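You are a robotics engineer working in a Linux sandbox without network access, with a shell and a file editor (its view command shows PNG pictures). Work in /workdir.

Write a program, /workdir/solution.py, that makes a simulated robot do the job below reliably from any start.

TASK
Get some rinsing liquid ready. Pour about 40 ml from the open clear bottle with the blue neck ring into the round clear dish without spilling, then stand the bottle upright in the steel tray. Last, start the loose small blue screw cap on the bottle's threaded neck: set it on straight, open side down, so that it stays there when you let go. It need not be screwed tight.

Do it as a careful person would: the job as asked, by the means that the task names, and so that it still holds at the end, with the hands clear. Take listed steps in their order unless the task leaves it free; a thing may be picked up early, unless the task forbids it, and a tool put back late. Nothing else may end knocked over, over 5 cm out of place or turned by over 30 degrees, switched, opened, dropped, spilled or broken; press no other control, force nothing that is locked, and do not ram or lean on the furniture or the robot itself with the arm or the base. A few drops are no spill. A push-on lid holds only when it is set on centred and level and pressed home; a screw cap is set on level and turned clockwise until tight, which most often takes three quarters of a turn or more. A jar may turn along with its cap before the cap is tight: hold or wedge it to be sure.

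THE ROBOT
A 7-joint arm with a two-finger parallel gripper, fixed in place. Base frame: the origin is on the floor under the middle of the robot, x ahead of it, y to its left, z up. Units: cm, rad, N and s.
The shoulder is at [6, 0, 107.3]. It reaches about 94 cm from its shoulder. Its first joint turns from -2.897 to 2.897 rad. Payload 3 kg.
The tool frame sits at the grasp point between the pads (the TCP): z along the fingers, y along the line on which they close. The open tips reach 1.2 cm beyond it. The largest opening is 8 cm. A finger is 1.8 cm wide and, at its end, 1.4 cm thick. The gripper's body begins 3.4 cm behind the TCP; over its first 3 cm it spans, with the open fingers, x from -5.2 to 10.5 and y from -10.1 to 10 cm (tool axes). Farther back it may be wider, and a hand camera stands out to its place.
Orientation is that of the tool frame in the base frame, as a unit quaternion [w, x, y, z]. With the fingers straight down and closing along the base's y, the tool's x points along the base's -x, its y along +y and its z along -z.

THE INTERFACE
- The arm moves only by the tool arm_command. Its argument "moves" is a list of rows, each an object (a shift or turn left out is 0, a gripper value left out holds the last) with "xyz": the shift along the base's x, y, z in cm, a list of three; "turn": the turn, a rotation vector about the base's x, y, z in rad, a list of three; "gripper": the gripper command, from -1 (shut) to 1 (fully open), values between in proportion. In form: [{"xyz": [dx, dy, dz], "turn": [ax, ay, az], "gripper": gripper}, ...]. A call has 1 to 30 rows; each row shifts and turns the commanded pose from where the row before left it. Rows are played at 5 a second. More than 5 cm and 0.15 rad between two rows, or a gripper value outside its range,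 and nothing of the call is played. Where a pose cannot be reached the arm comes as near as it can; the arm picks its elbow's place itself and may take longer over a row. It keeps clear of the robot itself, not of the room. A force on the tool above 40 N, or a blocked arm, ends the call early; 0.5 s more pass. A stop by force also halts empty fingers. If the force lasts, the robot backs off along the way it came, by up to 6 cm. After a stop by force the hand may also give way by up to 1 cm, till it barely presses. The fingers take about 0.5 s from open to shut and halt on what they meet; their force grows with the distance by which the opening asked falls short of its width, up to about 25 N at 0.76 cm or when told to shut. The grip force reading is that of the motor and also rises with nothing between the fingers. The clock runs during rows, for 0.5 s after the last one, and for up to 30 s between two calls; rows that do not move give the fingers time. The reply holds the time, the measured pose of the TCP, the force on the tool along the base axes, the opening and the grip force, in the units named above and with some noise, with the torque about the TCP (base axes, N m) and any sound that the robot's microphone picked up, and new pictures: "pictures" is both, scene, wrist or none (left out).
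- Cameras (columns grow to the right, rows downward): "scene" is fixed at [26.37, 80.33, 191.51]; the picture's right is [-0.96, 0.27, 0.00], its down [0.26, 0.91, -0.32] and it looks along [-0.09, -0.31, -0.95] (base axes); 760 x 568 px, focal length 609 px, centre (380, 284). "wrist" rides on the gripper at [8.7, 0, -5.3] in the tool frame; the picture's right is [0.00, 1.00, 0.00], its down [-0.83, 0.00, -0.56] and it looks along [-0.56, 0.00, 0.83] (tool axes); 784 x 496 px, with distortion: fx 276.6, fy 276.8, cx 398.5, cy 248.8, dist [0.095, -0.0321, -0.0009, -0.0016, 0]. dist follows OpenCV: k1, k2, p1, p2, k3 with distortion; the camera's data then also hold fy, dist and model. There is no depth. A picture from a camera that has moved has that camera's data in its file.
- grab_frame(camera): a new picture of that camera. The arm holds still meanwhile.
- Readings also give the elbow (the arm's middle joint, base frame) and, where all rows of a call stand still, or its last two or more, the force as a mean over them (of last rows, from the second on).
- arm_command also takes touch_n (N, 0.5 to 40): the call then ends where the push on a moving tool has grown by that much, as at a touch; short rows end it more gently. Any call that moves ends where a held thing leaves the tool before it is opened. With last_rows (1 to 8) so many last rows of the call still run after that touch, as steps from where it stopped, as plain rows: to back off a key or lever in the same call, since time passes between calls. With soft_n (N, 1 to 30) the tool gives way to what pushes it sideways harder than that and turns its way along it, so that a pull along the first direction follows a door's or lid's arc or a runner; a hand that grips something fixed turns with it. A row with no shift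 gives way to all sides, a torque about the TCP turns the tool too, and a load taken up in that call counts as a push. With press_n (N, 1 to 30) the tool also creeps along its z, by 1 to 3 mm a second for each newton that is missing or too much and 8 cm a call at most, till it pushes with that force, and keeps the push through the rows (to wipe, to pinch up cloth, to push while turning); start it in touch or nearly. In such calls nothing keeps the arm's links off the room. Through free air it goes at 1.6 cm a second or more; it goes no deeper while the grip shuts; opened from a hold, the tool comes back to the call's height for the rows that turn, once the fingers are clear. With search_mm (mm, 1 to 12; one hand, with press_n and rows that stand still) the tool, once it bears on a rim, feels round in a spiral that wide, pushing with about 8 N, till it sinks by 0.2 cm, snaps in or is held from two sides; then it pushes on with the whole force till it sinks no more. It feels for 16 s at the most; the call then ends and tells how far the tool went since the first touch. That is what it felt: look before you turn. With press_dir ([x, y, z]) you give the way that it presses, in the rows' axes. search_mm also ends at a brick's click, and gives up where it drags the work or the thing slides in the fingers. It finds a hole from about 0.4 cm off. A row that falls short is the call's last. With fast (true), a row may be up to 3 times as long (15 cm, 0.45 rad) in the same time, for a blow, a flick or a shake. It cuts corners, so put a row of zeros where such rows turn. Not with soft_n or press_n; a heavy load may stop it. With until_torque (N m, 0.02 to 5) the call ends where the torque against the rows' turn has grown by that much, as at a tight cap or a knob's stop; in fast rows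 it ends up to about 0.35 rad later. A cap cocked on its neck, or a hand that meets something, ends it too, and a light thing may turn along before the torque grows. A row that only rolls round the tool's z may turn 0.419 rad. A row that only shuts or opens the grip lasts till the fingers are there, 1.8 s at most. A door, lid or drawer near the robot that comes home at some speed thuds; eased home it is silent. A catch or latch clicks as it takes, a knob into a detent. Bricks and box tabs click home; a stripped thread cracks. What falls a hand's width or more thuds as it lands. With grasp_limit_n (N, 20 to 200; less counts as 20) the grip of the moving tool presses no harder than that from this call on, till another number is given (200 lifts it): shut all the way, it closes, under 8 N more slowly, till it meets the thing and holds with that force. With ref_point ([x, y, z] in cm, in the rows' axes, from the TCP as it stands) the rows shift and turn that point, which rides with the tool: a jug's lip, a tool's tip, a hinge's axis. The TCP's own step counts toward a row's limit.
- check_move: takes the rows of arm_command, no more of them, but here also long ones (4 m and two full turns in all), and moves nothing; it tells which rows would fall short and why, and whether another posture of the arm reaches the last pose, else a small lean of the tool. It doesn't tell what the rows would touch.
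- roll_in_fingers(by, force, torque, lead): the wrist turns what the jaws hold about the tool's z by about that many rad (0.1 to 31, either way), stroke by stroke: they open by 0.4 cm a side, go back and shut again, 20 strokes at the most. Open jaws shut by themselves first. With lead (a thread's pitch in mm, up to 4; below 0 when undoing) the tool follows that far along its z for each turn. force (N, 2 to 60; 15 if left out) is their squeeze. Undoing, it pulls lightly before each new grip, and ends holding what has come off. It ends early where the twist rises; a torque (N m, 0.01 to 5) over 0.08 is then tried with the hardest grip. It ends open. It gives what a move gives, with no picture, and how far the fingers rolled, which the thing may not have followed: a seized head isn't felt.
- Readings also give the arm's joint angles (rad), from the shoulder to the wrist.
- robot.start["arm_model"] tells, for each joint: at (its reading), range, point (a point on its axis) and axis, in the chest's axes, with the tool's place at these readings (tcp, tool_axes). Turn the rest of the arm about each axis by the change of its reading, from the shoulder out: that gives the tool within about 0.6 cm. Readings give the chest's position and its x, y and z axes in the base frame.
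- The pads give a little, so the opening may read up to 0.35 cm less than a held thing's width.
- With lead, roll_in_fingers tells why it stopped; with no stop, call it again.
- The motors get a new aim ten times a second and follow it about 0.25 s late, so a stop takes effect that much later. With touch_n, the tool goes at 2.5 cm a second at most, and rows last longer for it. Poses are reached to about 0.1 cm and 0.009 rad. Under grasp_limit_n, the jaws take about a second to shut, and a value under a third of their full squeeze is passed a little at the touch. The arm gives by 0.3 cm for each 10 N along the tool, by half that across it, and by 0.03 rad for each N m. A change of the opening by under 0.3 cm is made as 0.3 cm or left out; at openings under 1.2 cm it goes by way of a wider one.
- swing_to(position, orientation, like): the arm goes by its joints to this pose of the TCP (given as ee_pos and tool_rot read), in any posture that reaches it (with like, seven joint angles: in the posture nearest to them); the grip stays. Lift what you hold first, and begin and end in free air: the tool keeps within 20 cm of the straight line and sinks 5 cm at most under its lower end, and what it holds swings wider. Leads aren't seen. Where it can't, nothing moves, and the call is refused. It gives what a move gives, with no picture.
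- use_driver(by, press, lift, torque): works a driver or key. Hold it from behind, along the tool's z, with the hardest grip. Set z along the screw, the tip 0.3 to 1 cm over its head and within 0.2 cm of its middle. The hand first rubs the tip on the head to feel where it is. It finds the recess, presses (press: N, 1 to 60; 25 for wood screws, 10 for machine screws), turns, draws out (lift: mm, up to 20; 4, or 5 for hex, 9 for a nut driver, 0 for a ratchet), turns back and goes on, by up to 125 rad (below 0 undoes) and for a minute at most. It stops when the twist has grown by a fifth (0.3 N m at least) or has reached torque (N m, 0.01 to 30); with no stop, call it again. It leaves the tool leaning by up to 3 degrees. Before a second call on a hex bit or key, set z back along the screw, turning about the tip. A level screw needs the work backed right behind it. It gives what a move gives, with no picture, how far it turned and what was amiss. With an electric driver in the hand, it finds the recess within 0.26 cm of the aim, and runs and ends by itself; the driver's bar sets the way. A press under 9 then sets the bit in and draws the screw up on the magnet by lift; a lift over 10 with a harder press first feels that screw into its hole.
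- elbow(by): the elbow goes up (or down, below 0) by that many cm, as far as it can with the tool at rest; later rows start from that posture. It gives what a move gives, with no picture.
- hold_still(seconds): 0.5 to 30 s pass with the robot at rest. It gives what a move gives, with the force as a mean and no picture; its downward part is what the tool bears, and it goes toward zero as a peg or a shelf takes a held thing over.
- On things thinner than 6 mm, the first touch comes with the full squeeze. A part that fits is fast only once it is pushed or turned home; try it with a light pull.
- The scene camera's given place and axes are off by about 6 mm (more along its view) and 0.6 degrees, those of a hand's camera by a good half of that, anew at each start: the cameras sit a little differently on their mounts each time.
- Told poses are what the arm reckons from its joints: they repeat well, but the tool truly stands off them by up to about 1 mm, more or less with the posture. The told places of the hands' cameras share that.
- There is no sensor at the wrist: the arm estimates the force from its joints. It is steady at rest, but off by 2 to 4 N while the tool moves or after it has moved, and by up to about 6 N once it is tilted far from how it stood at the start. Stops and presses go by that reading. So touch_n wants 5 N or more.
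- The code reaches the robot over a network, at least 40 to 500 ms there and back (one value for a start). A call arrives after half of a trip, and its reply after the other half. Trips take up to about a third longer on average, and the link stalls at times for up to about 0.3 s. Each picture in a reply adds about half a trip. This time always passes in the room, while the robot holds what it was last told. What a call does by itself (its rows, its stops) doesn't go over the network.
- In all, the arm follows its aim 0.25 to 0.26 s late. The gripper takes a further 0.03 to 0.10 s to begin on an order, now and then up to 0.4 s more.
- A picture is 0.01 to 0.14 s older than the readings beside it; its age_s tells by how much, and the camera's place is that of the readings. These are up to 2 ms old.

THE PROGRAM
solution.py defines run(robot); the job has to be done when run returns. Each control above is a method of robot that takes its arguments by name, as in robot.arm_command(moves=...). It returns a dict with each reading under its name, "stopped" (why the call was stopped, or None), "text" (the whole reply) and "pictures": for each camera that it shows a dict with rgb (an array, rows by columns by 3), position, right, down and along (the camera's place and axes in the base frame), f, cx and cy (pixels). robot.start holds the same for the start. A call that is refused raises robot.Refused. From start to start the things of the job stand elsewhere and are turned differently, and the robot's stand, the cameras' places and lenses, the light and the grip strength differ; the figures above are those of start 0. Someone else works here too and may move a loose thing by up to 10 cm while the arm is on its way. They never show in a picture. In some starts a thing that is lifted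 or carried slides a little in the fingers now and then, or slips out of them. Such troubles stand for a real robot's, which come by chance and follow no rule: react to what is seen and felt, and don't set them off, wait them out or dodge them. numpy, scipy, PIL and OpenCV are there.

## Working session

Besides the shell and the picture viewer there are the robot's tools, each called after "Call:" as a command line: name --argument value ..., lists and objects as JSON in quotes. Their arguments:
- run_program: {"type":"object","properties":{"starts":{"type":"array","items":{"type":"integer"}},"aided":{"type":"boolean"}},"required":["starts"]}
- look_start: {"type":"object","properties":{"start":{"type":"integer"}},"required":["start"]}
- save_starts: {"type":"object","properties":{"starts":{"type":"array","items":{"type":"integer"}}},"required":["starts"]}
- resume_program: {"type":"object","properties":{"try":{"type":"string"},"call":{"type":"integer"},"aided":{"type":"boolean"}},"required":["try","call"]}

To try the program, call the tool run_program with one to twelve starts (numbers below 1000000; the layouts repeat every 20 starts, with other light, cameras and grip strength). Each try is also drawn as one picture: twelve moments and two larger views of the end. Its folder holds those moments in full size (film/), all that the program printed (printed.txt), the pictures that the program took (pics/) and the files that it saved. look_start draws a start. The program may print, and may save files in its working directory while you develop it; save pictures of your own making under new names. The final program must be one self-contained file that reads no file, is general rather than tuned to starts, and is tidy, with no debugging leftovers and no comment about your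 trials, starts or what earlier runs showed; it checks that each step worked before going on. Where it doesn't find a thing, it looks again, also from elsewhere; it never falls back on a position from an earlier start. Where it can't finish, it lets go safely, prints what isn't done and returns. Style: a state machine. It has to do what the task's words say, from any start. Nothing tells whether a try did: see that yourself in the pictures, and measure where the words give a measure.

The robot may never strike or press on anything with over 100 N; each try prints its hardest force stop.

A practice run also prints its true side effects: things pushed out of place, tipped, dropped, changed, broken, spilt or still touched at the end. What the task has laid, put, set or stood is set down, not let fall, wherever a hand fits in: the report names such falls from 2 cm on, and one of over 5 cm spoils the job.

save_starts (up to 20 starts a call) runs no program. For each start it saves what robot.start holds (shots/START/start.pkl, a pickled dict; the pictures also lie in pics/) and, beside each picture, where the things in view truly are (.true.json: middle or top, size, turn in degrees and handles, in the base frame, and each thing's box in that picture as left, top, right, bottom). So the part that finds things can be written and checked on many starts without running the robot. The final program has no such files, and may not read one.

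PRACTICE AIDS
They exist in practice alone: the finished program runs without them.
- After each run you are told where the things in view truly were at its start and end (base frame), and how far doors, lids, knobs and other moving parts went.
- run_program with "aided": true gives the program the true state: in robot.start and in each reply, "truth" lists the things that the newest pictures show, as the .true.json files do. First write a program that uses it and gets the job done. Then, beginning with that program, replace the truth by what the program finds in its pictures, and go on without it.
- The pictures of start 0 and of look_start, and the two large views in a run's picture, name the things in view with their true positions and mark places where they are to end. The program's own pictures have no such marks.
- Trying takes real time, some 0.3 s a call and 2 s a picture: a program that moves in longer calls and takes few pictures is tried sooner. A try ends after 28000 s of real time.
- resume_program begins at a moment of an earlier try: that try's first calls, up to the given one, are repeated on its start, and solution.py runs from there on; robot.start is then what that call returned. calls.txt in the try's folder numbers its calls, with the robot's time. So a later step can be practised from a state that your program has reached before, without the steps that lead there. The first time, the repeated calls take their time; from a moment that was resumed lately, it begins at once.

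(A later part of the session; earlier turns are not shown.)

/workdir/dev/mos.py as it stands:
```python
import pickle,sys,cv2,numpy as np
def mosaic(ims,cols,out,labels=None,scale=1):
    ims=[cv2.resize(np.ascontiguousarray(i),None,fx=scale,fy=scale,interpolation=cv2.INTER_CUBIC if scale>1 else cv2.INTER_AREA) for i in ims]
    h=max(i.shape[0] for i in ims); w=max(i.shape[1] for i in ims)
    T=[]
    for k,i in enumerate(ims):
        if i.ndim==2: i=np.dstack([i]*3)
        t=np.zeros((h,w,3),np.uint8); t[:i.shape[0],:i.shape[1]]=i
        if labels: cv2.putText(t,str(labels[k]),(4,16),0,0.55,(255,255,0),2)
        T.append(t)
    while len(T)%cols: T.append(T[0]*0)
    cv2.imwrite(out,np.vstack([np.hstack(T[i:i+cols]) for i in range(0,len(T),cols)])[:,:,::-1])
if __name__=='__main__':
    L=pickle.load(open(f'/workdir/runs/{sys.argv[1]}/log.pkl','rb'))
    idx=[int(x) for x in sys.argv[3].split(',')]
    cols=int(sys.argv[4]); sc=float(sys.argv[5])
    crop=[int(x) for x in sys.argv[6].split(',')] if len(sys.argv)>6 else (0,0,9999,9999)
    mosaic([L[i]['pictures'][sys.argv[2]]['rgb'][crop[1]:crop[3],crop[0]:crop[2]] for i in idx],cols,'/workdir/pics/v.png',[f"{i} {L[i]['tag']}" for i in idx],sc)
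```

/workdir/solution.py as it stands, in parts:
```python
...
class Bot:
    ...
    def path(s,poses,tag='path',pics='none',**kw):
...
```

View /workdir/pics/v.png

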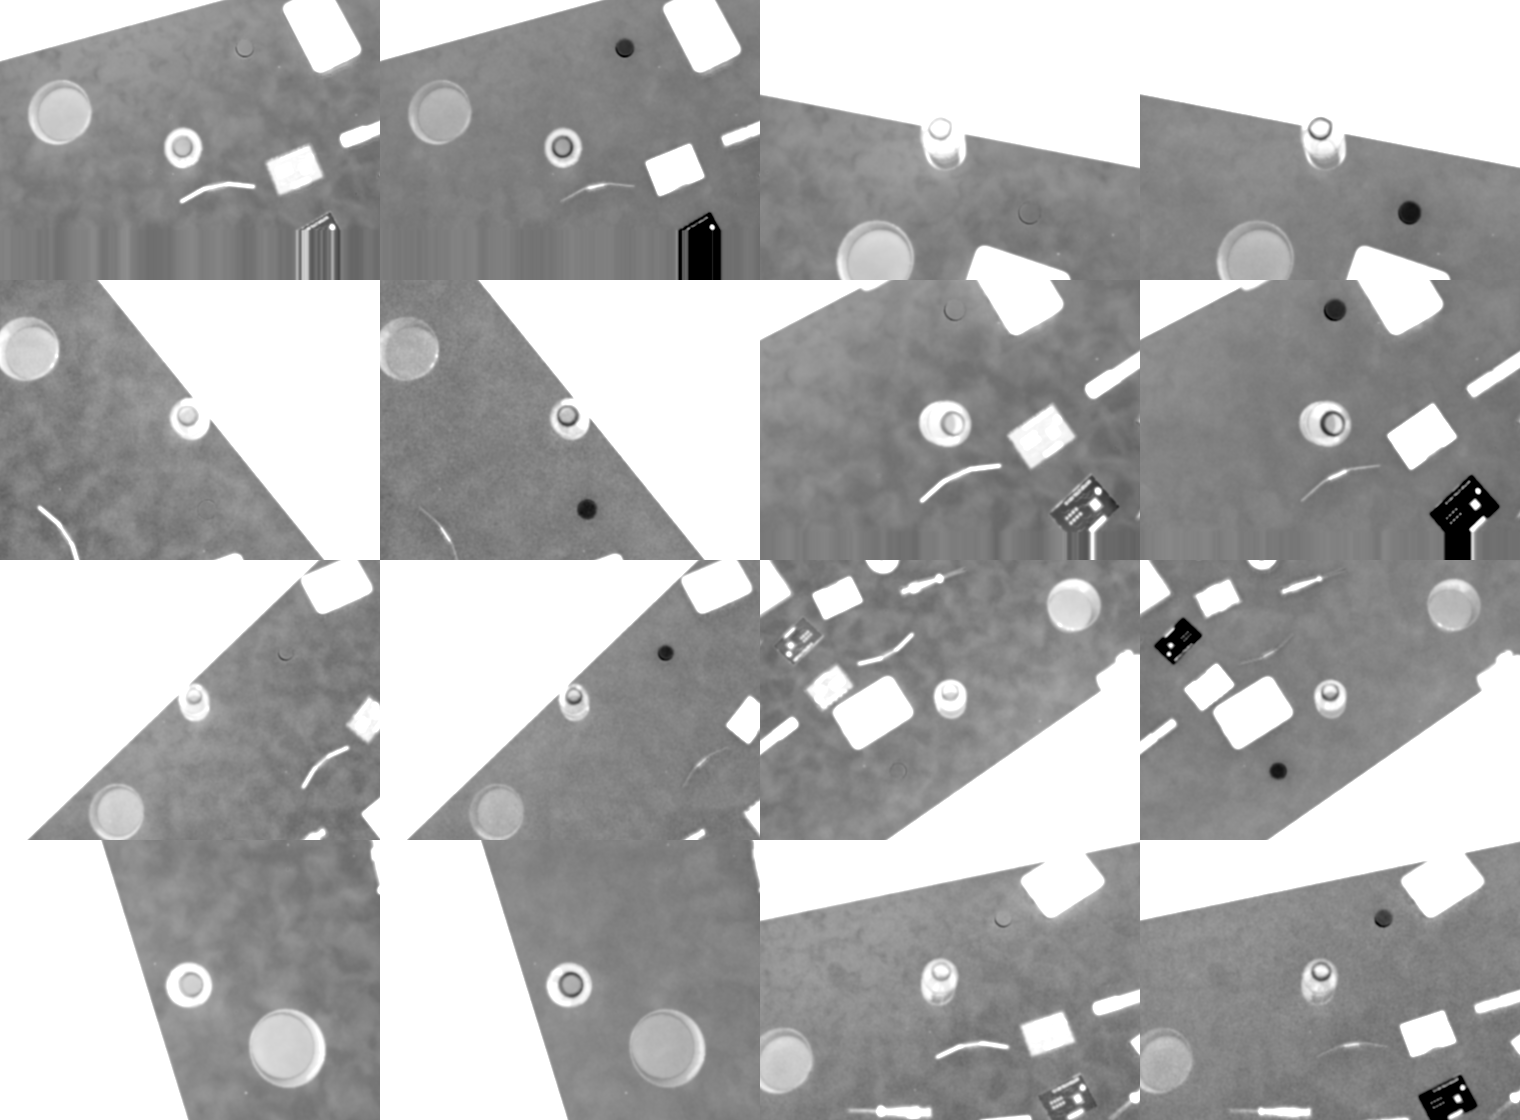

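```bash
cd /workdir/dev; cat > p1_head.py <<'EOF'
"""Pour 40 ml from the bottle into the dish, stand the bottle in the tray, start its cap.

Units are cm, rad, N and s; places are in the robot's base frame unless said otherwise.
"""
from collections import namedtuple

import cv2
import numpy as np
from scipy import ndimage
from scipy.optimize import least_squares
from scipy.spatial.transform import Rotation

UP = np.array([0.0, 0.0, 1.0])
BENCH_Z = 86.0

# Shapes of the things; heights count from each thing's foot.
BOTTLE_RADIUS, BOTTLE_HEIGHT = 2.75, 14.8
RING_HEIGHT, RING_RADIUS, RING_ROUNDING = 13.1, 1.395, 0.095
LIQUID_RADIUS = 2.6
CAP_RADIUS, CAP_HEIGHT = 1.5, 1.6
DISH_RADIUS, DISH_FOOT_RADIUS, DISH_HEIGHT = 4.95, 4.5, 4.0
TRAY_HALF, TRAY_HEIGHT, TRAY_FLOOR = np.array([6.5, 4.5]), 2.2, 0.3


def unit(v):
    return v / np.linalg.norm(v, axis=-1, keepdims=True)


def turn(vector):
    return Rotation.from_rotvec(vector).as_matrix()


def turn_between(start, end):
    return Rotation.from_matrix(end @ start.T).as_rotvec()


def heading(angle):
    angle = np.asarray(angle, float)
    return np.stack([np.cos(angle), np.sin(angle), np.zeros_like(angle)], -1)


def bearing(v):
    return float(np.arctan2(v[1], v[0]))


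def flat_distance(a, b):
    return float(np.hypot(a[0] - b[0], a[1] - b[1]))


def ramp(x, zero, one):
    return np.clip((x - zero) / (one - zero), 0.0, 1.0)


EOF
cat > p2_vision.py <<'EOF'
# ---------------------------------------------------------------- pictures

class View:
    """One picture with its camera model and its colours relative to the bench mat."""

    def __init__(self, picture, mount=None):
        self.told_position = np.array(picture["position"], float)
        u, _, vt = np.linalg.svd(np.c_[picture["right"], picture["down"], picture["along"]])
        self.told_axes = u @ vt
        self.focal = np.array([picture["f"], picture.get("fy", picture["f"])], float)
        self.centre = np.array([picture["cx"], picture["cy"]], float)
        self.dist = np.array(picture.get("dist", np.zeros(5)), float)
        self.remount(np.zeros(6) if mount is None else mount)

        rgb = cv2.GaussianBlur(np.asarray(picture["rgb"], np.float32), (0, 0), 0.7)
        log = np.log(rgb + 15)
        blue = (log[..., 2] - log[..., 0] > 0.45) & (log[..., 1] - log[..., 0] > 0.2)
        mat = np.median(rgb[blue] if blue.any() else rgb.reshape(-1, 3), axis=0)
        log = log - np.log(mat + 15)
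        self.light = log.mean(axis=2)
        self.grey = log[..., 0] - log[..., 2]
        self.violet = 0.33 * self.grey - (log[..., 1] - log[..., 2])
        # Linear in the colours and blind to both mat and grey, so blur does not shift its edges.
        self.dye = rgb @ unit(np.cross(np.ones(3), mat) + 1e-6).astype(np.float32) / mat[2]

    def remount(self, mount):
        """Corrects the told camera place by a shift and a turn along its own axes."""
        self.position = self.told_position + self.told_axes @ mount[:3]
        self.axes = self.told_axes @ turn(mount[3:])
        return self

    def project(self, points):
        q = (np.asarray(points) - self.position) @ self.axes
        depth = np.maximum(q[..., 2], 1e-3)
        x, y = q[..., 0] / depth, q[..., 1] / depth
        k1, k2, p1, p2, k3 = self.dist
        r2 = np.minimum(x * x + y * y, 3.0)
        k = 1 + r2 * (k1 + r2 * (k2 + r2 * k3))
        bounded_x, bounded_y = np.clip(x, -2, 2), np.clip(y, -2, 2)
        xy = bounded_x * bounded_y
        u = x * k + 2 * p1 * xy + p2 * (r2 + 2 * bounded_x ** 2)
        v = y * k + 2 * p2 * xy + p1 * (r2 + 2 * bounded_y ** 2)
        return np.stack([u, v], -1) * self.focal + self.centre

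    def shows(self, pixels, border=2):
        rows, columns = self.grey.shape
        return ((pixels >= border) & (pixels <= np.array([columns, rows]) - 1 - border)).all(-1)

    def pixels_per_cm(self, point):
        return self.focal[0] / max((point - self.position) @ self.axes[:, 2], 1.0)


def sample(image, pixels):
    return ndimage.map_coordinates(image, [pixels[..., 1], pixels[..., 0]], order=1, mode="nearest")


class Ground:
    """A square of the bench, onto whose level planes a picture is laid out."""

    STEP = 0.3

    def __init__(self, view, centre, reach):
        self.view = view
        steps = np.arange(-reach, reach + self.STEP, self.STEP)
        self.x, self.y = np.meshgrid(centre[0] + steps, centre[1] + steps)
        self.z = centre[2]
        self.within = np.hypot(self.x - centre[0], self.y - centre[1]) <= reach

    def lay(self, height, *images):
        points = np.stack([self.x, self.y, np.full_like(self.x, self.z + height)], -1)
        pixels = np.clip(self.view.project(points), -9, 9999).astype(np.float32)
        return [cv2.remap(image.astype(np.float32), pixels, None, cv2.INTER_LINEAR) for image in images]

    def mean(self, layer, reach, region):
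        steps = np.arange(-int(reach / self.STEP) - 1, int(reach / self.STEP) + 2) * self.STEP
        kernel = region(*np.meshgrid(steps, steps)).astype(np.float32)
        return cv2.filter2D(layer, -1, kernel / kernel.sum(), borderType=cv2.BORDER_CONSTANT)

    def ring_mean(self, layer, inner, outer):
        return self.mean(layer, outer, lambda x, y: (np.hypot(x, y) >= inner) & (np.hypot(x, y) <= outer))

    def peaks(self, score, least, count=4):
        score = np.where(self.within, score, 0.0)
        for _ in range(count):
            at = np.unravel_index(score.argmax(), score.shape)
            if score[at] < least:
                return
            yield np.array([self.x[at], self.y[at], self.z]), float(score[at]), at
            score[np.hypot(self.x - self.x[at], self.y - self.y[at]) < 4] = 0


def mat_likeness(view):
    return ramp(np.abs(view.grey), 0.3, 0.18) * ramp(np.abs(view.violet), 0.09, 0.05)


def circle(radius, height, count=72):
    return radius * heading(np.linspace(0, 2 * np.pi, count, endpoint=False)) + height * UP


def rounded_box(half, rounding, height):
    around = heading((np.arange(32) + 0.5) * np.pi / 16)
    return np.sign(around) * np.r_[half - rounding, 0] + rounding * around + height * UP


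RING = np.vstack([circle(RING_RADIUS + RING_ROUNDING * np.cos(a), RING_HEIGHT + RING_ROUNDING * np.sin(a))
                  for a in np.linspace(-np.pi / 2, np.pi / 2, 9)])
CAP = np.vstack([circle(CAP_RADIUS, 0), circle(CAP_RADIUS, CAP_HEIGHT)])
DISH = np.vstack([circle(DISH_FOOT_RADIUS, 0), circle(DISH_RADIUS, DISH_HEIGHT)])
TRAY = np.vstack([rounded_box(TRAY_HALF - 0.5, 1.0, 0), rounded_box(TRAY_HALF, 1.3, TRAY_HEIGHT)])

Edges = namedtuple("Edges", "points pixels normals share")
Sighting = namedtuple("Sighting", "foot yaw score")


def trace(view, image, shape, foot, axes, width, least, count=72):
    """Looks for a convex shape's outline, where image falls off outward, within width pixels."""
    corners = view.project(foot + shape @ axes.T)
    hull = cv2.convexHull(corners.astype(np.float32), returnPoints=False)[:, 0]
    hull = np.r_[hull, hull[0]]
    run = np.r_[0, np.cumsum(np.linalg.norm(np.diff(corners[hull], axis=0), axis=1))]
    along = np.linspace(0, run[-1], count, endpoint=False)
    points = np.stack([np.interp(along, run, shape[hull, k]) for k in range(3)], -1)
    pixels = view.project(foot + points @ axes.T)
    tangents = np.roll(pixels, -1, 0) - np.roll(pixels, 1, 0) + 1e-9
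    normals = unit(np.c_[tangents[:, 1], -tangents[:, 0]])
    normals *= np.sign(((pixels - pixels.mean(0)) * normals).sum())
    offsets = np.arange(-width - 2, width + 2.01, 0.125)
    profile = sample(image, pixels[:, None] + offsets[:, None] * normals[:, None])
    fall = -8 * ndimage.gaussian_filter1d(profile, 5, axis=1, order=1)[:, 16:-16]
    offsets = offsets[16:-16]
    best = (fall * (1 - 0.4 * (offsets / width) ** 2)).argmax(1)
    rows = np.arange(count)
    for _ in range(8):
        ahead, behind = np.minimum(best + 1, len(offsets) - 1), np.maximum(best - 1, 0)
        best = np.where(fall[rows, ahead] > fall[rows, best], ahead,
                        np.where(fall[rows, behind] > fall[rows, best], behind, best))
    found = pixels + offsets[best, None] * normals
    good = (fall[rows, best] > least) & (best > 0) & (best < len(offsets) - 1) & view.shows(found)
    return Edges(points[good], found[good], normals[good], good.mean())


def misfit(view, edges, foot, axes):
    return ((view.project(foot + edges.points @ axes.T) - edges.pixels) * edges.normals).sum(1)


def fit_outline(view, image, shape, foot, least, yaw=None, search=0.8):
    """Shifts an upright shape on the bench (and turns it, if it has a yaw) onto its outline."""
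    def pose(x):
        return np.r_[x[:2], foot[2]], turn(UP * (0.0 if yaw is None else yaw + x[2] / 6))

    x = np.r_[foot[:2], 0.0]
    scale = view.pixels_per_cm(foot + shape.mean(0))
    for width in (search, search / 2, search / 4):
        edges = trace(view, image, shape, *pose(x), max(2.5, width * scale), least)
        if edges.share < 0.25:
            return Sighting(foot, yaw, 0.0)
        x = least_squares(lambda x: np.r_[misfit(view, edges, *pose(x)), 0.01 * x[2]], x,
                          loss="soft_l1", f_scale=0.5).x
    close = np.abs(misfit(view, edges, *pose(x))) < max(1.2, 0.15 * scale)
    return Sighting(pose(x)[0], None if yaw is None else yaw + x[2] / 6, edges.share * close.mean())


def bottle_sightings(ground):
    view = ground.view
    violet, = ground.lay(RING_HEIGHT, np.clip(view.violet, -0.02, 0.12))
    beside = np.maximum(ground.ring_mean(violet, 0, 0.7), ground.ring_mean(violet, 1.9, 2.4))
    score = ramp(ground.ring_mean(violet, 1.1, 1.5) - beside, 0.0, 0.07)
    for height in (2.0, 5.0, 8.0):
        clear, = ground.lay(height, ramp(view.grey, 0.15, 0.3))
        score *= ground.ring_mean(clear, 0, 2.2)
    for foot, value, _ in ground.peaks(score, 0.15):
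        fit = fit_outline(view, view.dye, RING, foot, 0.008, search=0.5)
        yield fit._replace(score=np.sqrt(value) * fit.score)


def cap_sightings(ground):
    view = ground.view
    violet, mat = ground.lay(CAP_HEIGHT / 2, ramp(view.violet, 0.06, 0.12), mat_likeness(view))
    score = (ground.ring_mean(violet, 0, 1.2) * (1 - ground.ring_mean(violet, 2.4, 3.2)) ** 3
             * ramp(ground.ring_mean(mat, 2.2, 3.2), -0.2, 0.5))
    for foot, value, _ in ground.peaks(score, 0.4):
        fit = fit_outline(view, view.dye, CAP, foot, 0.008)
        yield fit._replace(score=value * fit.score)


def dish_sightings(ground):
    view = ground.view
    glassy = ramp(view.grey, 0.15, 0.28) * ramp(view.grey, 0.95, 0.75) * ramp(np.abs(view.violet), 0.1, 0.06)
    glassy, mat = ground.lay(DISH_HEIGHT / 2, glassy, mat_likeness(view))
    score = (ground.ring_mean(glassy, 0, 4.2) * (1 - ground.ring_mean(glassy, 5.4, 7.0))
             * ramp(ground.ring_mean(mat, 5.6, 7.0), 0.0, 0.5))
    for foot, value, _ in ground.peaks(score, 0.35):
        fit = fit_outline(view, np.minimum(view.grey, 0.6), DISH, foot, 0.025, search=1.5)
        yield fit._replace(score=np.sqrt(value) * fit.score)


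def tray_sightings(ground):
    view = ground.view
    steel = (ramp(view.grey, 0.55, 0.7) * ramp(view.grey, 1.5, 1.3)
             * ramp(np.abs(view.violet + 0.06), 0.14, 0.09))
    bright, steel, mat = ground.lay(TRAY_HEIGHT / 2, ramp(view.light, -0.6, -0.2), steel, mat_likeness(view))
    yaws = np.arange(12) * np.pi / 12
    scores = []
    for yaw in yaws:
        def beyond(x, y):
            return np.maximum(np.abs(x * np.cos(yaw) + y * np.sin(yaw)) - TRAY_HALF[0],
                              np.abs(y * np.cos(yaw) - x * np.sin(yaw)) - TRAY_HALF[1])
        scores.append(ground.mean(steel, 8, lambda x, y: beyond(x, y) < -0.3) ** 2
                      * ground.mean(mat, 10, lambda x, y: np.abs(beyond(x, y) - 1.1) < 0.6))
    score = np.max(scores, 0) * ramp(ground.ring_mean(bright, 0, 3.5), 0.1, 0.6)
    for foot, value, at in ground.peaks(score, 0.25):
        yaw = yaws[np.argmax([s[at] for s in scores])]
        fit = fit_outline(view, np.minimum(view.grey, 1.0), TRAY, foot, 0.06, yaw, search=1.5)
        yield fit._replace(score=np.sqrt(value) * fit.score)


FINDERS = {"bottle": bottle_sightings, "cap": cap_sightings, "dish": dish_sightings, "tray": tray_sightings}


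def find(name, view, centre, reach):
    """The best sighting of a thing within reach of centre, or None."""
    best = max(FINDERS[name](Ground(view, centre, reach + 8)), key=lambda s: s.score, default=None)
    return best if best is not None and best.score > 0.4 else None


EOF
cat p1_head.py p2_vision.py > vis.py
cat > t7.py <<'EOF'
import pickle,json,sys,time
from vis import *
np.set_printoptions(precision=2,suppress=True,linewidth=160)
cam=sys.argv[1]
NM={'bottle':'alcohol bottle','cap':'lid','dish':'rinsing dish','tray':'steel parts tray'}
res={k:[] for k in NM}
t0=time.time()
for s in range(int(sys.argv[2]),int(sys.argv[3])):
    d=pickle.load(open(f'../shots/{s}/start.pkl','rb')); T={t['name']:t for t in json.load(open(f'../shots/{s}/pics/000_scene.true.json'))['things'][::-1]}
    v=View(d['pictures'][cam]); g=Ground(v,np.array([6,0,86.]),105)
    for k,n in NM.items():
        c=np.array(T[n].get('centre',T[n].get('top')))
        S=sorted(FINDERS[k](g),key=lambda s:-s.score)
        ok=[x for x in S if flat_distance(x.foot,c)<3.5]; bad=[x for x in S if flat_distance(x.foot,c)>=3.5]
        so=ok[0].score if ok else 0; sb=bad[0].score if bad else 0
        res[k].append((so,sb,flat_distance(ok[0].foot,c) if ok else np.nan))
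        if (so<0.55 and cam=='scene') or sb>0.3: print(s,k,'true %.2f false %.2f'%(so,sb),c,bad[0].foot if bad else '')
for k,r in res.items():
    r=np.array(r); print(k,'true',np.percentile(r[:,0],[0,10,50]),'false max',r[:,1].max().round(2),'err',np.nanpercentile(r[r[:,0]>0.4,2],[50,90,100]))
print(time.time()-t0)
EOF
python3 t7.py scene 0 60 > o1.txt & python3 t7.py wrist 0 60 > o2.txt; wait; cat o1.txt o2.txt
```

```text
3 cap true 1.00 false 0.36 [47.4 30.4 86.8] [51.72 52.67 86.  ]
10 cap true 1.00 false 0.32 [17.  55.  86.8] [ 4.57 74.18 86.  ]
13 cap true 1.00 false 0.30 [ 7.  55.  86.8] [ 6.55 86.14 86.  ]
14 bottle true 0.88 false 0.37 [57.5 16.8 93.4] [77.59 48.58 86.  ]
16 bottle true 0.87 false 0.34 [26.2 64.6 93.4] [21.22 90.08 86.  ]
16 tray true 0.71 false 0.31 [-0.2 50.8 86.3] [-50.94  52.82  86.  ]
18 bottle true 0.91 false 0.36 [28.8 50.6 93.4] [-51.56  46.46  86.  ]
19 bottle true 0.84 false 0.32 [55.1 15.3 93.4] [17.08 79.98 86.  ]
19 tray true 0.93 false 0.31 [29.1 45.2 86.3] [-2.99 77.72 86.  ]
29 tray true 1.00 false 0.30 [41.  54.3 86.3] [36.64 52.61 86.  ]
34 bottle true 0.98 false 0.34 [57.5 16.8 93.4] [18.82 76.12 86.  ]
36 tray true 0.53 false 0.18 [-0.2 50.8 86.3] [-17.29  41.51  86.  ]
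39 tray true 0.93 false 0.32 [29.1 45.2 86.3] [-3.54 75.71 86.  ]
40 tray true 0.98 false 0.30 [-1.6 65.6 86.3] [-50.85  61.96  86.  ]
43 tray true 0.97 false 0.35 [32.2 42.9 86.3] [-2.2  73.72 86.  ]
44 bottle true 0.88 false 0.32 [16.  70.5 93.4] [-45.68  73.4   86.  ]
44 cap true 1.00 false 0.30 [ 7.  60.  86.8] [-5.74 79.   86.  ]
44 tray true 0.84 false 0.34 [ 1.8 68.6 86.3] [-55.4   57.14  86.  ]
45 cap true 1.00 false 0.32 [12.  60.  86.8] [-0.38 79.46 86.  ]
46 tray true 0.88 false 0.33 [39.4 52.5 86.3] [ 0.84 81.02 86.  ]
49 bottle true 0.99 false 0.32 [78.6 15.2 93.4] [14.65 83.92 86.  ]
53 cap true 1.00 false 0.31 [ 7.  55.  86.8] [-4.47 75.71 86.  ]
58 tray true 0.85 false 0.31 [ 4.  61.2 86.3] [ 1.15 59.16 86.  ]
bottle true [0.79 0.84 0.91] false max 0.37 err [0.75 1.73 2.55]
cap true [0.61 0.87 1.  ] false max 0.36 err [0.81 1.77 2.91]
dish true [0.66 0.73 0.94] false max 0.28 err [0.85 1.97 2.78]
tray true [0.53 0.82 0.98] false max 0.35 err [0.83 1.77 2.87]
85.60635113716125
3 tray true 0.57 false 0.30 [32.2 42.9 86.3] [79.73 64.63 86.  ]
26 cap true 1.00 false 0.31 [47.4 37.5 86.8] [51.54 59.3  86.  ]
bottle true [0.  0.  0.6] false max 0.25 err [0.43 0.87 1.32]
cap true [0.   0.   0.97] false max 0.31 err [0.37 0.77 1.14]
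dish true [0.   0.   0.68] false max 0.21 err [0.56 1.12 1.5 ]
tray true [0. 0. 0.] false max 0.3 err [0.37 0.8  1.11]
83.41879153251648
```

```bash
cd /workdir/dev; cat > p3_measure.py <<'EOF'
# ---------------------------------------------------------------- close measurements

def fit_body(view, shape, foot, axes, search=0.4):
    """Places a blue shape of known attitude in space by its outline; None if it is not there."""
    start = np.array(foot, float)
    scale = view.pixels_per_cm(foot + axes @ shape.mean(0))
    for width in (search, search / 2, search / 4, 0.0):
        edges = trace(view, view.dye, shape, foot, axes, max(2.0, width * scale), 0.008, count=120)
        if shape is RING:  # its far side is dulled by the neck in front of it
            toward = unit(((view.position - foot) @ axes)[:2])
            near = edges.points[:, :2] @ toward > -0.5 * RING_RADIUS
            edges = Edges(*(part[near] for part in edges[:3]), near.sum() / 80)
        if edges.share < 0.4:
            return None
        foot = least_squares(lambda x: np.r_[misfit(view, edges, x, axes), 0.05 * (x - start)], foot,
                             loss="cauchy", f_scale=0.4 if width < search else 1.5).x
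    close = np.abs(misfit(view, edges, foot, axes)) < 0.9
    return foot if edges.share * close.mean() > 0.5 else None


class Mount:
    """Learns how the wrist camera sits by watching the neck ring from several poses."""

    PRIOR = np.array([0.3, 0.3, 0.45, 0.007, 0.007, 0.007])
    POSE_ERROR, EDGE_ERROR = 0.035, 0.25

    def __init__(self):
        self.correction = np.zeros(6)
        self.sights = []
        self.places = 0

    def new_place(self):
        self.places += 1

    def add(self, view, ring):
        """Takes in one measured ring centre; returns the best place for the ring so far."""
        self.sights.append((self.places, view.told_position, view.told_axes,
                            (ring - view.position) @ view.axes, view.focal[0]))
        places = sorted({sight[0] for sight in self.sights})
        size = 6 + 3 * len(places)
        rows, values = [np.eye(6, size) / self.PRIOR[:, None]], [np.zeros(6)]
        for place, position, axes, seen, focal in self.sights:
            distance, ray = np.linalg.norm(seen), unit(seen)
            across = self.EDGE_ERROR * distance / focal
            along = across * distance / RING_RADIUS
            weight = (np.outer(ray, ray) / np.hypot(along, self.POSE_ERROR)
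                      + (np.eye(3) - np.outer(ray, ray)) / np.hypot(across, self.POSE_ERROR))
            row = np.zeros((3, size))
            row[:, :3], row[:, 3:6] = np.eye(3), np.cross(np.eye(3), seen).T
            column = 6 + 3 * places.index(place)
            row[:, column:column + 3] = -axes.T
            rows.append(weight @ row)
            values.append(weight @ (-seen - position @ axes))
        solution = np.linalg.lstsq(np.vstack(rows), np.concatenate(values), rcond=None)[0]
        self.correction = solution[:6]
        return solution[-3:]


def level_scores(view, foot, axis, heights):
    """How much of the liquid's dark far edge shows at each height on the bottle's axis."""
    away = bearing(foot + axis * RING_HEIGHT / 2 - view.position)
    rim = LIQUID_RADIUS * heading(away + np.radians(np.linspace(-85, 85, 86)))
    rim -= np.outer(rim @ axis, axis - UP) * 0
    pixels = view.project(foot + heights[:, None, None] * axis + rim)
    tangents = np.gradient(pixels, axis=1)
    outward = unit(np.stack([-tangents[..., 1], tangents[..., 0]], -1))
    rise = sample(view.light, pixels + 1.2 * outward) - sample(view.light, pixels - 1.2 * outward)
    return np.tanh(rise / 0.04).mean(1)


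EOF
sed -i '/axis - UP) \* 0/d' p3_measure.py
cat > p4_arm.py <<'EOF'
# ---------------------------------------------------------------- the arm

Pose = namedtuple("Pose", "position axes")


class Trouble(Exception):
    """A step did not work out as planned."""


def facing(azimuth, pitch=0.0):
    """Tool axes with the fingers toward azimuth, pitched down, the camera on top or in front."""
    ahead = heading(azimuth)
    x = np.sin(pitch) * ahead + np.cos(pitch) * UP
    z = np.cos(pitch) * ahead - np.sin(pitch) * UP
    return np.c_[x, np.cross(z, x), z]


def between(start, end, share):
    return Pose(start.position + share * (end.position - start.position),
                turn(share * turn_between(start.axes, end.axes)) @ start.axes)


def shifted(pose, shift):
    return Pose(pose.position + shift, pose.axes)


def filled_box(*spans):
    grids = np.meshgrid(*(np.linspace(low, high, int((high - low) / 1.3) + 2) for low, high in spans))
    return np.stack(grids, -1).reshape(-1, 3)


def hand_points(opening):
    """Points that fill the hand, its camera and the wrist, in tool axes."""
    half = opening / 2
    parts = [filled_box((-3.1, 3.1), (-10.2, 10.2), (-13.5, -6.0)),
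             filled_box((-2.3, 2.3), (-10.2, 10.2), (-6.0, -3.4)),
             filled_box((-5.2, -3.0), (-2.0, 2.0), (-10.5, -5.0)),
             filled_box((3.0, 10.8), (-1.6, 1.6), (-11.0, -3.4)),
             filled_box((-3.5, 3.5), (-9.0, -3.0), (-16.5, -10.5))]
    parts += [circle(4.6, z, 16) for z in np.arange(-30.0, -9.0, 2.0)]
    for side in (np.array([1, 1, 1]), np.array([1, -1, 1])):
        parts += [side * filled_box((-0.9, 0.9), (half, half + 1.5), (-1.0, 1.2)),
                  side * filled_box((-0.9, 0.9), (half + 0.8, half + 2.8), (-3.4, -1.8))]
    return np.vstack(parts)


def clearance(points, name, thing):
    """The least distance from points to a thing that stands on the bench."""
    offset = points - thing.foot
    if name == "tray":
        beyond = np.abs((offset @ turn(UP * thing.yaw))[:, :2]) - TRAY_HALF
        aside, height = np.linalg.norm(np.maximum(beyond, 0), axis=1) + np.minimum(beyond.max(1), 0), TRAY_HEIGHT
    else:
        radius, height = {"bottle": (BOTTLE_RADIUS, BOTTLE_HEIGHT), "cap": (CAP_RADIUS, CAP_HEIGHT),
                          "dish": (DISH_RADIUS, DISH_HEIGHT)}[name]
        aside = np.hypot(offset[:, 0], offset[:, 1]) - radius
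    above = offset[:, 2] - height
    return float((np.hypot(np.maximum(aside, 0), np.maximum(above, 0))
                  + np.minimum(np.maximum(aside, above), 0)).min())


class Kinematics:
    """The arm's model, to judge poses before going to them."""

    def __init__(self, start):
        model, chest = start["arm_model"], np.array(start["chest position"])
        self.rest, self.range = np.array(model["at"]), np.array(model["range"])
        self.points, self.tcp = chest + model["point"], chest + model["tcp"]
        self.tool = np.array(model["tool_axes"]).T
        self.joint_axes = unit(np.array(model["axis"]))
        self.shoulder = self.points[0]

    def forward(self, joints):
        steps = turn(self.joint_axes * (joints - self.rest)[:, None])
        rotation, shift, points, axes = np.eye(3), np.zeros(3), [], []
        for point, axis, step in zip(self.points, self.joint_axes, steps):
            points.append(rotation @ point + shift)
            axes.append(rotation @ axis)
            shift = shift + rotation @ (point - step @ point)
            rotation = rotation @ step
        return Pose(rotation @ self.tcp + shift, rotation @ self.tool), np.array(points), np.array(axes)

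    def solve(self, pose, joints):
        """Joint angles near the given ones that reach pose, or None."""
        for _ in range(30):
            now, points, axes = self.forward(joints)
            error = np.r_[(pose.position - now.position) / 30, turn_between(now.axes, pose.axes)]
            if np.linalg.norm(error) < 2e-3:
                return joints
            jacobian = np.vstack([np.cross(axes, now.position - points).T / 30, axes.T])
            step = jacobian.T @ np.linalg.solve(jacobian @ jacobian.T + 1e-3 * np.eye(6), error)
            joints = np.clip(joints + step * min(1.0, 0.3 / np.abs(step).max()), *self.range.T)
        return None

    def margin(self, joints):
        """How far a posture is from joint limits, a stretched elbow and a low wrist, in rad."""
        wrist = self.forward(joints)[1][4]
        return min((joints - self.range[:, 0]).min(), (self.range[:, 1] - joints).min(),
                   joints[3] - 0.5, (wrist[2] - BENCH_Z - 8.0) / 8.0)

    def follow(self, poses, joints):
        """The least margin on the way through poses, and the last posture."""
        least = np.inf
        for pose in poses:
            joints = self.solve(pose, joints)
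            if joints is None:
                return -np.inf, None
            least = min(least, self.margin(joints))
        return least, joints

    def posture_for(self, pose):
        """An elbow-up posture with the plain wrist that reaches pose, or None."""
        outward = bearing(pose.position - self.shoulder)
        azimuth = bearing(np.cross(pose.axes[:, 1], UP))
        pitch = np.arctan2(-pose.axes[2, 2], pose.axes[2, 0])
        aside = (azimuth - outward + np.pi) % (2 * np.pi) - np.pi
        side = 1.0 if aside > 0.9 else -1.0
        if side < 0 < aside:
            aside = aside if pitch > 1.0 else aside - 2 * np.pi
        level = max(0.0, 1 - pitch / (np.pi / 2))
        roll = level * side * 0.6 + (1 - level) * (side * np.pi - aside)
        return self.solve(pose, np.array([outward - 0.25 * side * level, 0.45, 0.0, 1.9,
                                          1.55 * side * level, 1.0, roll]))


class Arm:
    """Smooth moves on top of the robot's rows, and its newest readings."""

    def __init__(self, robot):
        self.robot = robot
        self.reply = robot.start
        self.aim = self.pose

    @property
    def pose(self):
        w, x, y, z = self.reply["tool_rot"]
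        return Pose(np.array(self.reply["ee_pos"], float), Rotation.from_quat([x, y, z, w]).as_matrix())

    @property
    def joints(self):
        return np.array(self.reply["joint angles"], float)

    @property
    def opening(self):
        return self.reply["gripper_width"]

    def _take(self, reply):
        """Keeps a reply; tells whether the tool is where it was sent."""
        self.reply = reply
        arrived = (not reply["stopped"] and np.linalg.norm(self.pose.position - self.aim.position) < 0.7
                   and np.linalg.norm(turn_between(self.pose.axes, self.aim.axes)) < 0.04)
        if not arrived:
            self.aim = self.pose
        return arrived

    @staticmethod
    def rows(start, poses):
        return [{"xyz": (b.position - a.position).tolist(), "turn": turn_between(a.axes, b.axes).tolist()}
                for a, b in zip([start] + poses, poses)]

    def play(self, poses, gripper=None, **options):
        """Goes through poses, one a row; False if the tool stopped short."""
        for first in range(0, len(poses), 30):
            part = poses[first:first + 30]
            rows = self.rows(self.aim, part)
            if gripper is not None:
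                rows[0]["gripper"] = gripper
            self.aim = part[-1]
            if not self._take(self.robot.arm_command(moves=rows, pictures="none", **options)):
                return False
        return True

    def eased(self, waypoints, speed, spin):
        """Rows along waypoints that start and end gently; speed in cm/s and spin in rad/s at most."""
        poses = [self.aim] + list(waypoints)
        times = np.r_[0, np.cumsum([max(np.linalg.norm(b.position - a.position) / speed,
                                        np.linalg.norm(turn_between(a.axes, b.axes)) / spin, 1e-6)
                                    for a, b in zip(poses, poses[1:])])]
        rows = 5 * times[-1]
        calls = int(np.ceil(rows / 26))
        count = int(np.ceil(rows / calls)) + (3 if rows > 1 else 0) if calls == 1 else 30
        pace = np.minimum(np.minimum(np.arange(1, count + 1), np.arange(count, 0, -1)), 4)
        progress = np.cumsum(np.tile(pace, calls)) / (pace.sum() * calls) * times[-1]
        legs = np.clip(np.searchsorted(times, progress) - 1, 0, len(poses) - 2)
        return [between(poses[k], poses[k + 1], (t - times[k]) / (times[k + 1] - times[k]))
                for k, t in zip(legs, progress)]

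    def go(self, *waypoints, speed=18.0, spin=0.65, **options):
        if not self.play(self.eased(waypoints, speed, spin), **options):
            raise Trouble("the arm stopped short: %s" % (self.reply["stopped"] or "out of reach"))

    def swing(self, pose, joints):
        x, y, z, w = Rotation.from_matrix(pose.axes).as_quat()
        reply = self.robot.swing_to(position=pose.position.tolist(), orientation=[w, x, y, z],
                                    like=joints.tolist())
        self.aim = pose
        if not self._take(reply):
            raise Trouble("the swing stopped short")

    def grip(self, opening, **options):
        rows = [{"gripper": float(np.clip(opening / 4 - 1, -1, 1))}, {}, {}]
        self._take(self.robot.arm_command(moves=rows, pictures="none", **options))

    def wait(self, seconds):
        self._take(self.robot.hold_still(seconds=seconds))

    def picture(self, camera):
        reply = self.robot.grab_frame(camera=camera)
        self.reply = {**self.reply, **reply}
        return reply["pictures"][camera]


EOF
cat > devtail.py <<'EOF'

import pickle as _pickle
class _Logged:
    def __init__(s,robot):
        s._r=robot; s.start=robot.start; s.Refused=robot.Refused; s.log=[dict(robot.start,tag='start')]; s.tag=''
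    def __getattr__(s,name):
        f=getattr(s._r,name)
        def call(**kw):
            rep=f(**kw)
            s.log.append(dict(rep,tag=name+':'+s.tag,kw=kw))
            if 'out of reach' in rep['text'] and name!='check_move': print('   !!',[l for l in rep['text'].split('\n') if 'reach' in l])
            if rep['stopped']: print('   !! call',len(s.log)-1,rep['stopped'])
            return rep
        return call
def _truth(rep,name):
    for t in rep.get('truth',[]):
        if t['name']==name: return t
_run=run
def run(robot):
    np.set_printoptions(precision=3,suppress=True,linewidth=170)
    r=_Logged(robot)
    try: _run(r)
    finally: _pickle.dump(r.log,open('log.pkl','wb'))
EOF
cat > e2.py <<'EOF'
DOSES=[(74,4),(76,4),(78,4),(80,4),(80,4),(80,10),(82,4),(84,4),(84,4),(86,1),(88,1),(88,4),(88,10),(90,4),(92,4)]
def run(robot):
    arm=Arm(robot); kin=Kinematics(robot.start); mount=Mount()
    B=np.array(_truth(robot.start,'alcohol bottle')['centre']); B[2]=86
    D=np.array(_truth(robot.start,'rinsing dish')['centre']); D[2]=86
    az=bearing(B-kin.shoulder)-np.radians(60); H=8.5
    def look(foot,add=True):
        v=View(arm.picture('wrist'),mount.correction)
        s=find('bottle',v,foot,5) if add else None
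        f=fit_body(v,RING,s.foot if s else foot,np.eye(3))
        if add and f is not None:
            r=mount.add(v,f+UP*RING_HEIGHT)-UP*RING_HEIGHT; print('ring',s and s.score,f,r,mount.correction); return r
        return f,v
    def viewing(a,pitch,back,up): return Pose(B+UP*(H+up)-back*heading(a),facing(a,pitch))
    p=viewing(az+0.5,1.1,6,16); arm.swing(p,kin.posture_for(p)); B=look(B)
    arm.go(viewing(az-0.4,0.5,9,10)); B=look(B)
    arm.go(viewing(az,0,9,4)); B=look(B)
    arm.go(viewing(az,0,4.5,0.5)); B=look(B)
    arm.go(viewing(az,0,0,0),speed=8); B=look(B)
    arm.grip(0,grasp_limit_n=40); print('w',arm.opening,arm.reply['gripper_force'])
    inhand=(B-arm.pose.position)@arm.pose.axes
    def level():
        P=arm.pose; axes=P.axes@facing(0).T
        v=View(arm.picture('wrist'),mount.correction)
        f=fit_body(v,RING,P.position+P.axes@inhand,axes)
        hs=np.arange(1.5,10,0.01); sc=level_scores(v,f,axes[:,2],hs)
        pk=[i for i in range(1,len(hs)-1) if sc[i]>=sc[i-1] and sc[i]>sc[i+1] and sc[i]>0.4]
        print('t',arm.reply['time_s'],'foot in hand',(f-P.position)@P.axes,'peaks',[(round(float(hs[i]),2),round(float(sc[i]),2)) for i in pk])
    level()
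    arm.go(shifted(arm.aim,UP*5.5),speed=8); level()
    a2=bearing(D-kin.shoulder)-np.radians(45); f=heading(a2)
    lip=np.array([14.8-H,0,1.2])
    prof=np.array([[0-H,0,2.75],[5-H,0,2.75],[8-H,0,2.75],[10-H,0,2.75],[11.5-H,0,2.1],[13.1-H,0,1.5],[14.8-H,0,1.2]])
    def pose(th):
        R=facing(a2,np.radians(th)); rel=(prof-lip)@R.T
        p=D-1.0*f-R@lip; p[2]=86+5.2-rel[:,2].min()-(R@lip)[2]
        return Pose(p,R)
    arm.go(pose(0),speed=12,spin=0.5); level()
    for th,T in DOSES:
        arm.go(*[pose(t) for t in range(10,61,10)],speed=12,spin=0.6); arm.picture('wrist')
        arm.go(pose(70),pose(th),spin=0.35); t0=arm.reply['time_s']
        P=arm.pose; act=np.degrees(np.arctan2(-P.axes[2,2],P.axes[2,0])); arm.picture('wrist')
        arm.wait(max(0.5,T-1)); arm.picture('wrist')
        print('dose',th,round(act,2),'held',round(arm.reply['time_s']-t0,2),end=' ')
        arm.go(*[pose(t) for t in range(70,-1,-10)],speed=12,spin=0.6); arm.wait(0.5); level()
    arm.go(shifted(viewing(az,0,0,0),UP*5.5),speed=12); arm.go(viewing(az,0,0,0.05),speed=5); arm.grip(8)
    arm.go(viewing(az,0,9,4)); arm.picture('wrist')
EOF
cat p1_head.py p2_vision.py p3_measure.py p4_arm.py e2.py devtail.py > ../solution.py; python3 -c "import sys; sys.path.insert(0,'..'); import solution"
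```

```text
(no output)
```

Call:
run_program --starts '[13]' --aided true

```text
start 13: the program crashed; ended at 0 s after 0 calls; force stops 0; side effects: none; picture: runs/006_start13/film.png
truly, at the start (base frame, cm): alcohol bottle middle [22.5, 60.0, 93.4], turned 178.0 degrees; rinsing dish middle [52.2, 62.0, 88.0], turned -134.0 degrees; steel parts tray top [9.3, 66.8, 86.3], turned -4.0 degrees; lid middle [7.0, 55.0, 86.8], turned 0.0 degrees; steel parts tray middle [9.3, 66.8, 87.1], turned -2.0 degrees
truly, at the end (base frame, cm): alcohol bottle middle [22.5, 60.0, 93.4], turned 178.0 degrees; rinsing dish middle [52.2, 62.0, 88.0], turned -134.0 degrees; steel parts tray top [9.3, 66.8, 86.3], turned -4.0 degrees; lid middle [7.0, 55.0, 86.8], turned 0.0 degrees; steel parts tray middle [9.3, 66.8, 87.1], turned -2.0 degrees
Traceback (most recent call last):
  File "solution.py", line 628, in run
    try: _run(r)
         ~~~~^^^
  File "solution.py", line 574, in run
    p=viewing(az+0.5,1.1,6,16); arm.swing(p,kin.posture_for(p)); B=look(B)
                                ~~~~~~~~~^^^^^^^^^^^^^^^^^^^^^^
  File "solution.py", line 542, in swing
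    like=joints.tolist())
         ^^^^^^^^^^^^^
AttributeError: 'NoneType' object has no attribute 'tolist'
```

```bash
cd /workdir/dev; python3 - <<'EOF'
s=open('p4_arm.py').read()
s=s.replace("np.cross(pose.axes[:, 1], UP)","np.cross(UP, pose.axes[:, 1])")
s=s.replace("""        side = 1.0 if aside > 0.9 else -1.0
        if side < 0 < aside:
            aside = aside if pitch > 1.0 else aside - 2 * np.pi
        level = max(0.0, 1 - pitch / (np.pi / 2))
""","""        level = max(0.0, 1 - pitch / (np.pi / 2))
        side = 1.0 if aside > 0.8 * (1 - level) else -1.0
""")
open('p4_arm.py','w').write(s)
EOF
cat p1_head.py p2_vision.py p3_measure.py p4_arm.py e2.py devtail.py > ../solution.py
python3 - <<'EOF'
import sys,pickle; sys.path.insert(0,'..')
from solution import *
np.set_printoptions(precision=2,suppress=True,linewidth=170)
k=Kinematics(pickle.load(open('../shots/13/start.pkl','rb')))
for dist in (52,65,80):
  for pitch in (0,0.5,1.1,1.57):
    o=[]
    for a in range(-150,181,30):
        q=k.posture_for(Pose(k.shoulder*[1,1,0]+[0,dist,95+pitch*10],facing(np.radians(90+a),pitch)))
        o.append('  -- ' if q is None else '%5.2f'%k.margin(q))
    print(dist,'%.1f'%pitch,' '.join(o))
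EOF
```

```text
52 0.0  0.52  0.90  0.87  0.66  0.41   --   0.41  0.66  1.03  0.93  0.52   -- 
52 0.5  0.91  1.01  0.92  0.62  0.50   --   0.50  0.62  0.92  1.25  0.91  0.73
52 1.1  1.22  1.07  0.88  0.70  0.57  0.50   --   0.46  0.88  1.07  1.22  1.26
52 1.6  0.94  0.94  0.94  0.93  0.93  0.51   --    --   0.51  0.94  0.94  0.94
65 0.0   --    --   0.88  0.92  0.51   --   0.51  1.04  0.88   --    --    -- 
65 0.5   --   0.50  1.01  1.04  0.92   --   0.92  1.05  1.12  0.50   --    -- 
65 1.1  0.60  0.87  1.14  1.16  1.01  0.53   --   0.38  0.81  0.87  0.60  0.45
65 1.6  1.08  1.08  1.08  1.08  1.03  0.51   --    --   0.51  1.03  1.08  1.08
80 0.0   --    --    --   0.77  0.57   --   0.57  0.77   --    --    --    -- 
80 0.5   --    --    --   0.83  1.01  0.45  0.88  0.83   --    --    --    -- 
80 1.1   --    --    --   0.54  0.82  0.60   --   0.22   --    --    --    -- 
80 1.6   --    --    --    --    --    --    --    --    --    --    --    -- 
```

Call:
run_program --starts '[13]' --aided true

```text
start 13: the program ran to its end; ended at 271 s after 156 calls; force stops 0; side effects: none; picture: runs/007_start13/film.png
truly, at the start (base frame, cm): alcohol bottle middle [22.5, 60.0, 93.4], turned 178.0 degrees; rinsing dish middle [52.2, 62.0, 88.0], turned -134.0 degrees; steel parts tray top [9.3, 66.8, 86.3], turned -4.0 degrees; lid middle [7.0, 55.0, 86.8], turned 0.0 degrees; steel parts tray middle [9.3, 66.8, 87.1], turned -2.0 degrees
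truly, at the end (base frame, cm): alcohol bottle middle [22.7, 60.1, 93.4], turned 179.0 degrees; rinsing dish middle [52.2, 62.0, 88.0], turned -134.0 degrees; steel parts tray top [9.3, 66.8, 86.3], turned -4.0 degrees; steel parts tray middle [9.3, 66.8, 87.1], turned -2.0 degrees; wire splice middle [18.0, 75.5, 86.3], turned -5.0 degrees; green circuit board middle [5.0, 76.0, 86.7], turned 5.0 degrees; precision screwdriver middle [33.5, 82.1, 86.8], turned -104.0 degrees; blue circuit board middle [5.0, 87.0, 86.7], turned 12.0 degrees; red circuit board middle [16.0, 90.0, 86.7], turned -8.0 degrees; insulating tape middle [28.0, 92.0, 86.9], turned 0.0 degrees; cell tester button middle [42.8, 88.5, 88.2], slid to -0.0 (shut 0.0, open 0.2); cell tester middle [40.0, 92.0, 87.6], turned 0.0 degrees
truly, parts that move: cell charger button slides from 0 (shut) to 2 (open) mm: -0 at the start, -0 to -0 on the way, -0 at the end; cell tester button slides from 0 (shut) to 2 (open) mm: -0 at the start, -0 to -0 on the way, -0 at the end; alcohol spray bottle trigger turns from 0 (shut) to 20 (open) degrees: -0 at the start, -0 to -0 on the way, -0 at the end
ring 0.9060167472840956 [22.378 59.789 86.798] [22.378 59.789 86.798] [ 0. -0. -0. -0. -0.  0.]
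ring 0.987690262633546 [22.07  59.92  86.527] [22.394 60.038 86.409] [-0.138 -0.185  0.266  0.002 -0.001 -0.   ]
ring 0.6763252217348428 [22.319 59.988 86.19 ] [22.481 59.823 86.054] [ 0.031 -0.153  0.521  0.     0.001  0.   ]
ring 0.9027777777777778 [22.538 59.76  86.03 ] [22.49  59.818 86.05 ] [-0.068 -0.153  0.497  0.     0.006  0.   ]
ring 0.7496114824823601 [22.513 59.793 86.028] [22.493 59.822 86.056] [-0.099 -0.171  0.48  -0.     0.007  0.001]
w 5.4 34.4
t 18.0 foot in hand [-8.552  0.239  0.037] peaks [(7.31, 0.44)]
t 20.4 foot in hand [-8.54   0.24   0.021] peaks []
t 24.4 foot in hand [-8.5    0.241  0.064] peaks []
dose 74 73.86 held 3.9 t 38.8 foot in hand [-8.511  0.246  0.054] peaks [(7.3, 0.61)]
dose 76 75.82 held 4.0 t 53.5 foot in hand [-8.504  0.21   0.013] peaks [(7.34, 0.67)]
dose 78 77.79 held 4.0 t 68.5 foot in hand [-8.527  0.182  0.012] peaks [(7.34, 0.81)]
dose 80 80.1 held 3.9 t 83.5 foot in hand [-8.504  0.179 -0.012] peaks [(7.32, 0.88)]
dose 80 80.11 held 4.0 t 98.4 foot in hand [-8.548  0.169 -0.022] peaks [(7.32, 0.89)]
dose 80 80.23 held 9.9 t 119.5 foot in hand [-8.525  0.197 -0.003] peaks [(7.34, 0.89)]
dose 82 81.94 held 3.9 t 134.6 foot in hand [-8.503  0.167 -0.017] peaks [(7.27, 0.91)]
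dose 84 84.35 held 3.9 t 149.9 foot in hand [-8.496  0.152 -0.018] peaks [(6.3, 0.75)]
dose 84 83.9 held 3.9 t 165.3 foot in hand [-8.508  0.174 -0.011] peaks [(6.14, 0.74)]
dose 86 86.2 held 1.5 t 178.6 foot in hand [-8.488  0.149 -0.045] peaks [(5.7, 0.71)]
dose 88 88.38 held 1.5 t 191.7 foot in hand [-8.505  0.138 -0.024] peaks [(5.03, 0.71)]
dose 88 88.26 held 3.9 t 207.3 foot in hand [-8.461  0.201 -0.044] peaks [(4.73, 0.71)]
dose 88 88.36 held 9.9 t 228.8 foot in hand [-8.45   0.156 -0.078] peaks [(4.65, 0.77)]
dose 90 90.2 held 4.0 t 244.8 foot in hand [-8.486  0.189 -0.042] peaks [(4.21, 0.72)]
dose 92 92.17 held 3.9 t 260.8 foot in hand [-8.491  0.183 -0.077] peaks [(3.54, 0.6)]
```

```bash
cd /workdir/dev; python3 - <<'EOF'
import pickle,cv2,numpy as np
from mos import mosaic
L=pickle.load(open('/workdir/runs/007_start13/log.pkl','rb'))
I=[i for i,d in enumerate(L) if d['pictures']]
print([(i,L[i]['time_s']) for i in I][:16])
def enh(im): return np.clip((im.astype(float)-50)*1.9,0,255).astype(np.uint8)
sel=[I[k] for k in (6,7,8,12,24,40,52,68)]
mosaic([enh(L[i]['pictures']['wrist']['rgb'][170:496,280:530]) for i in sel],4,'/workdir/pics/v.png',[f"{i} t{L[i]['time_s']}" for i in sel],1.55)
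EOF
```

```text
Traceback (most recent call last):
  File "<stdin>", line 5, in <module>
KeyError: 'time_s'
```

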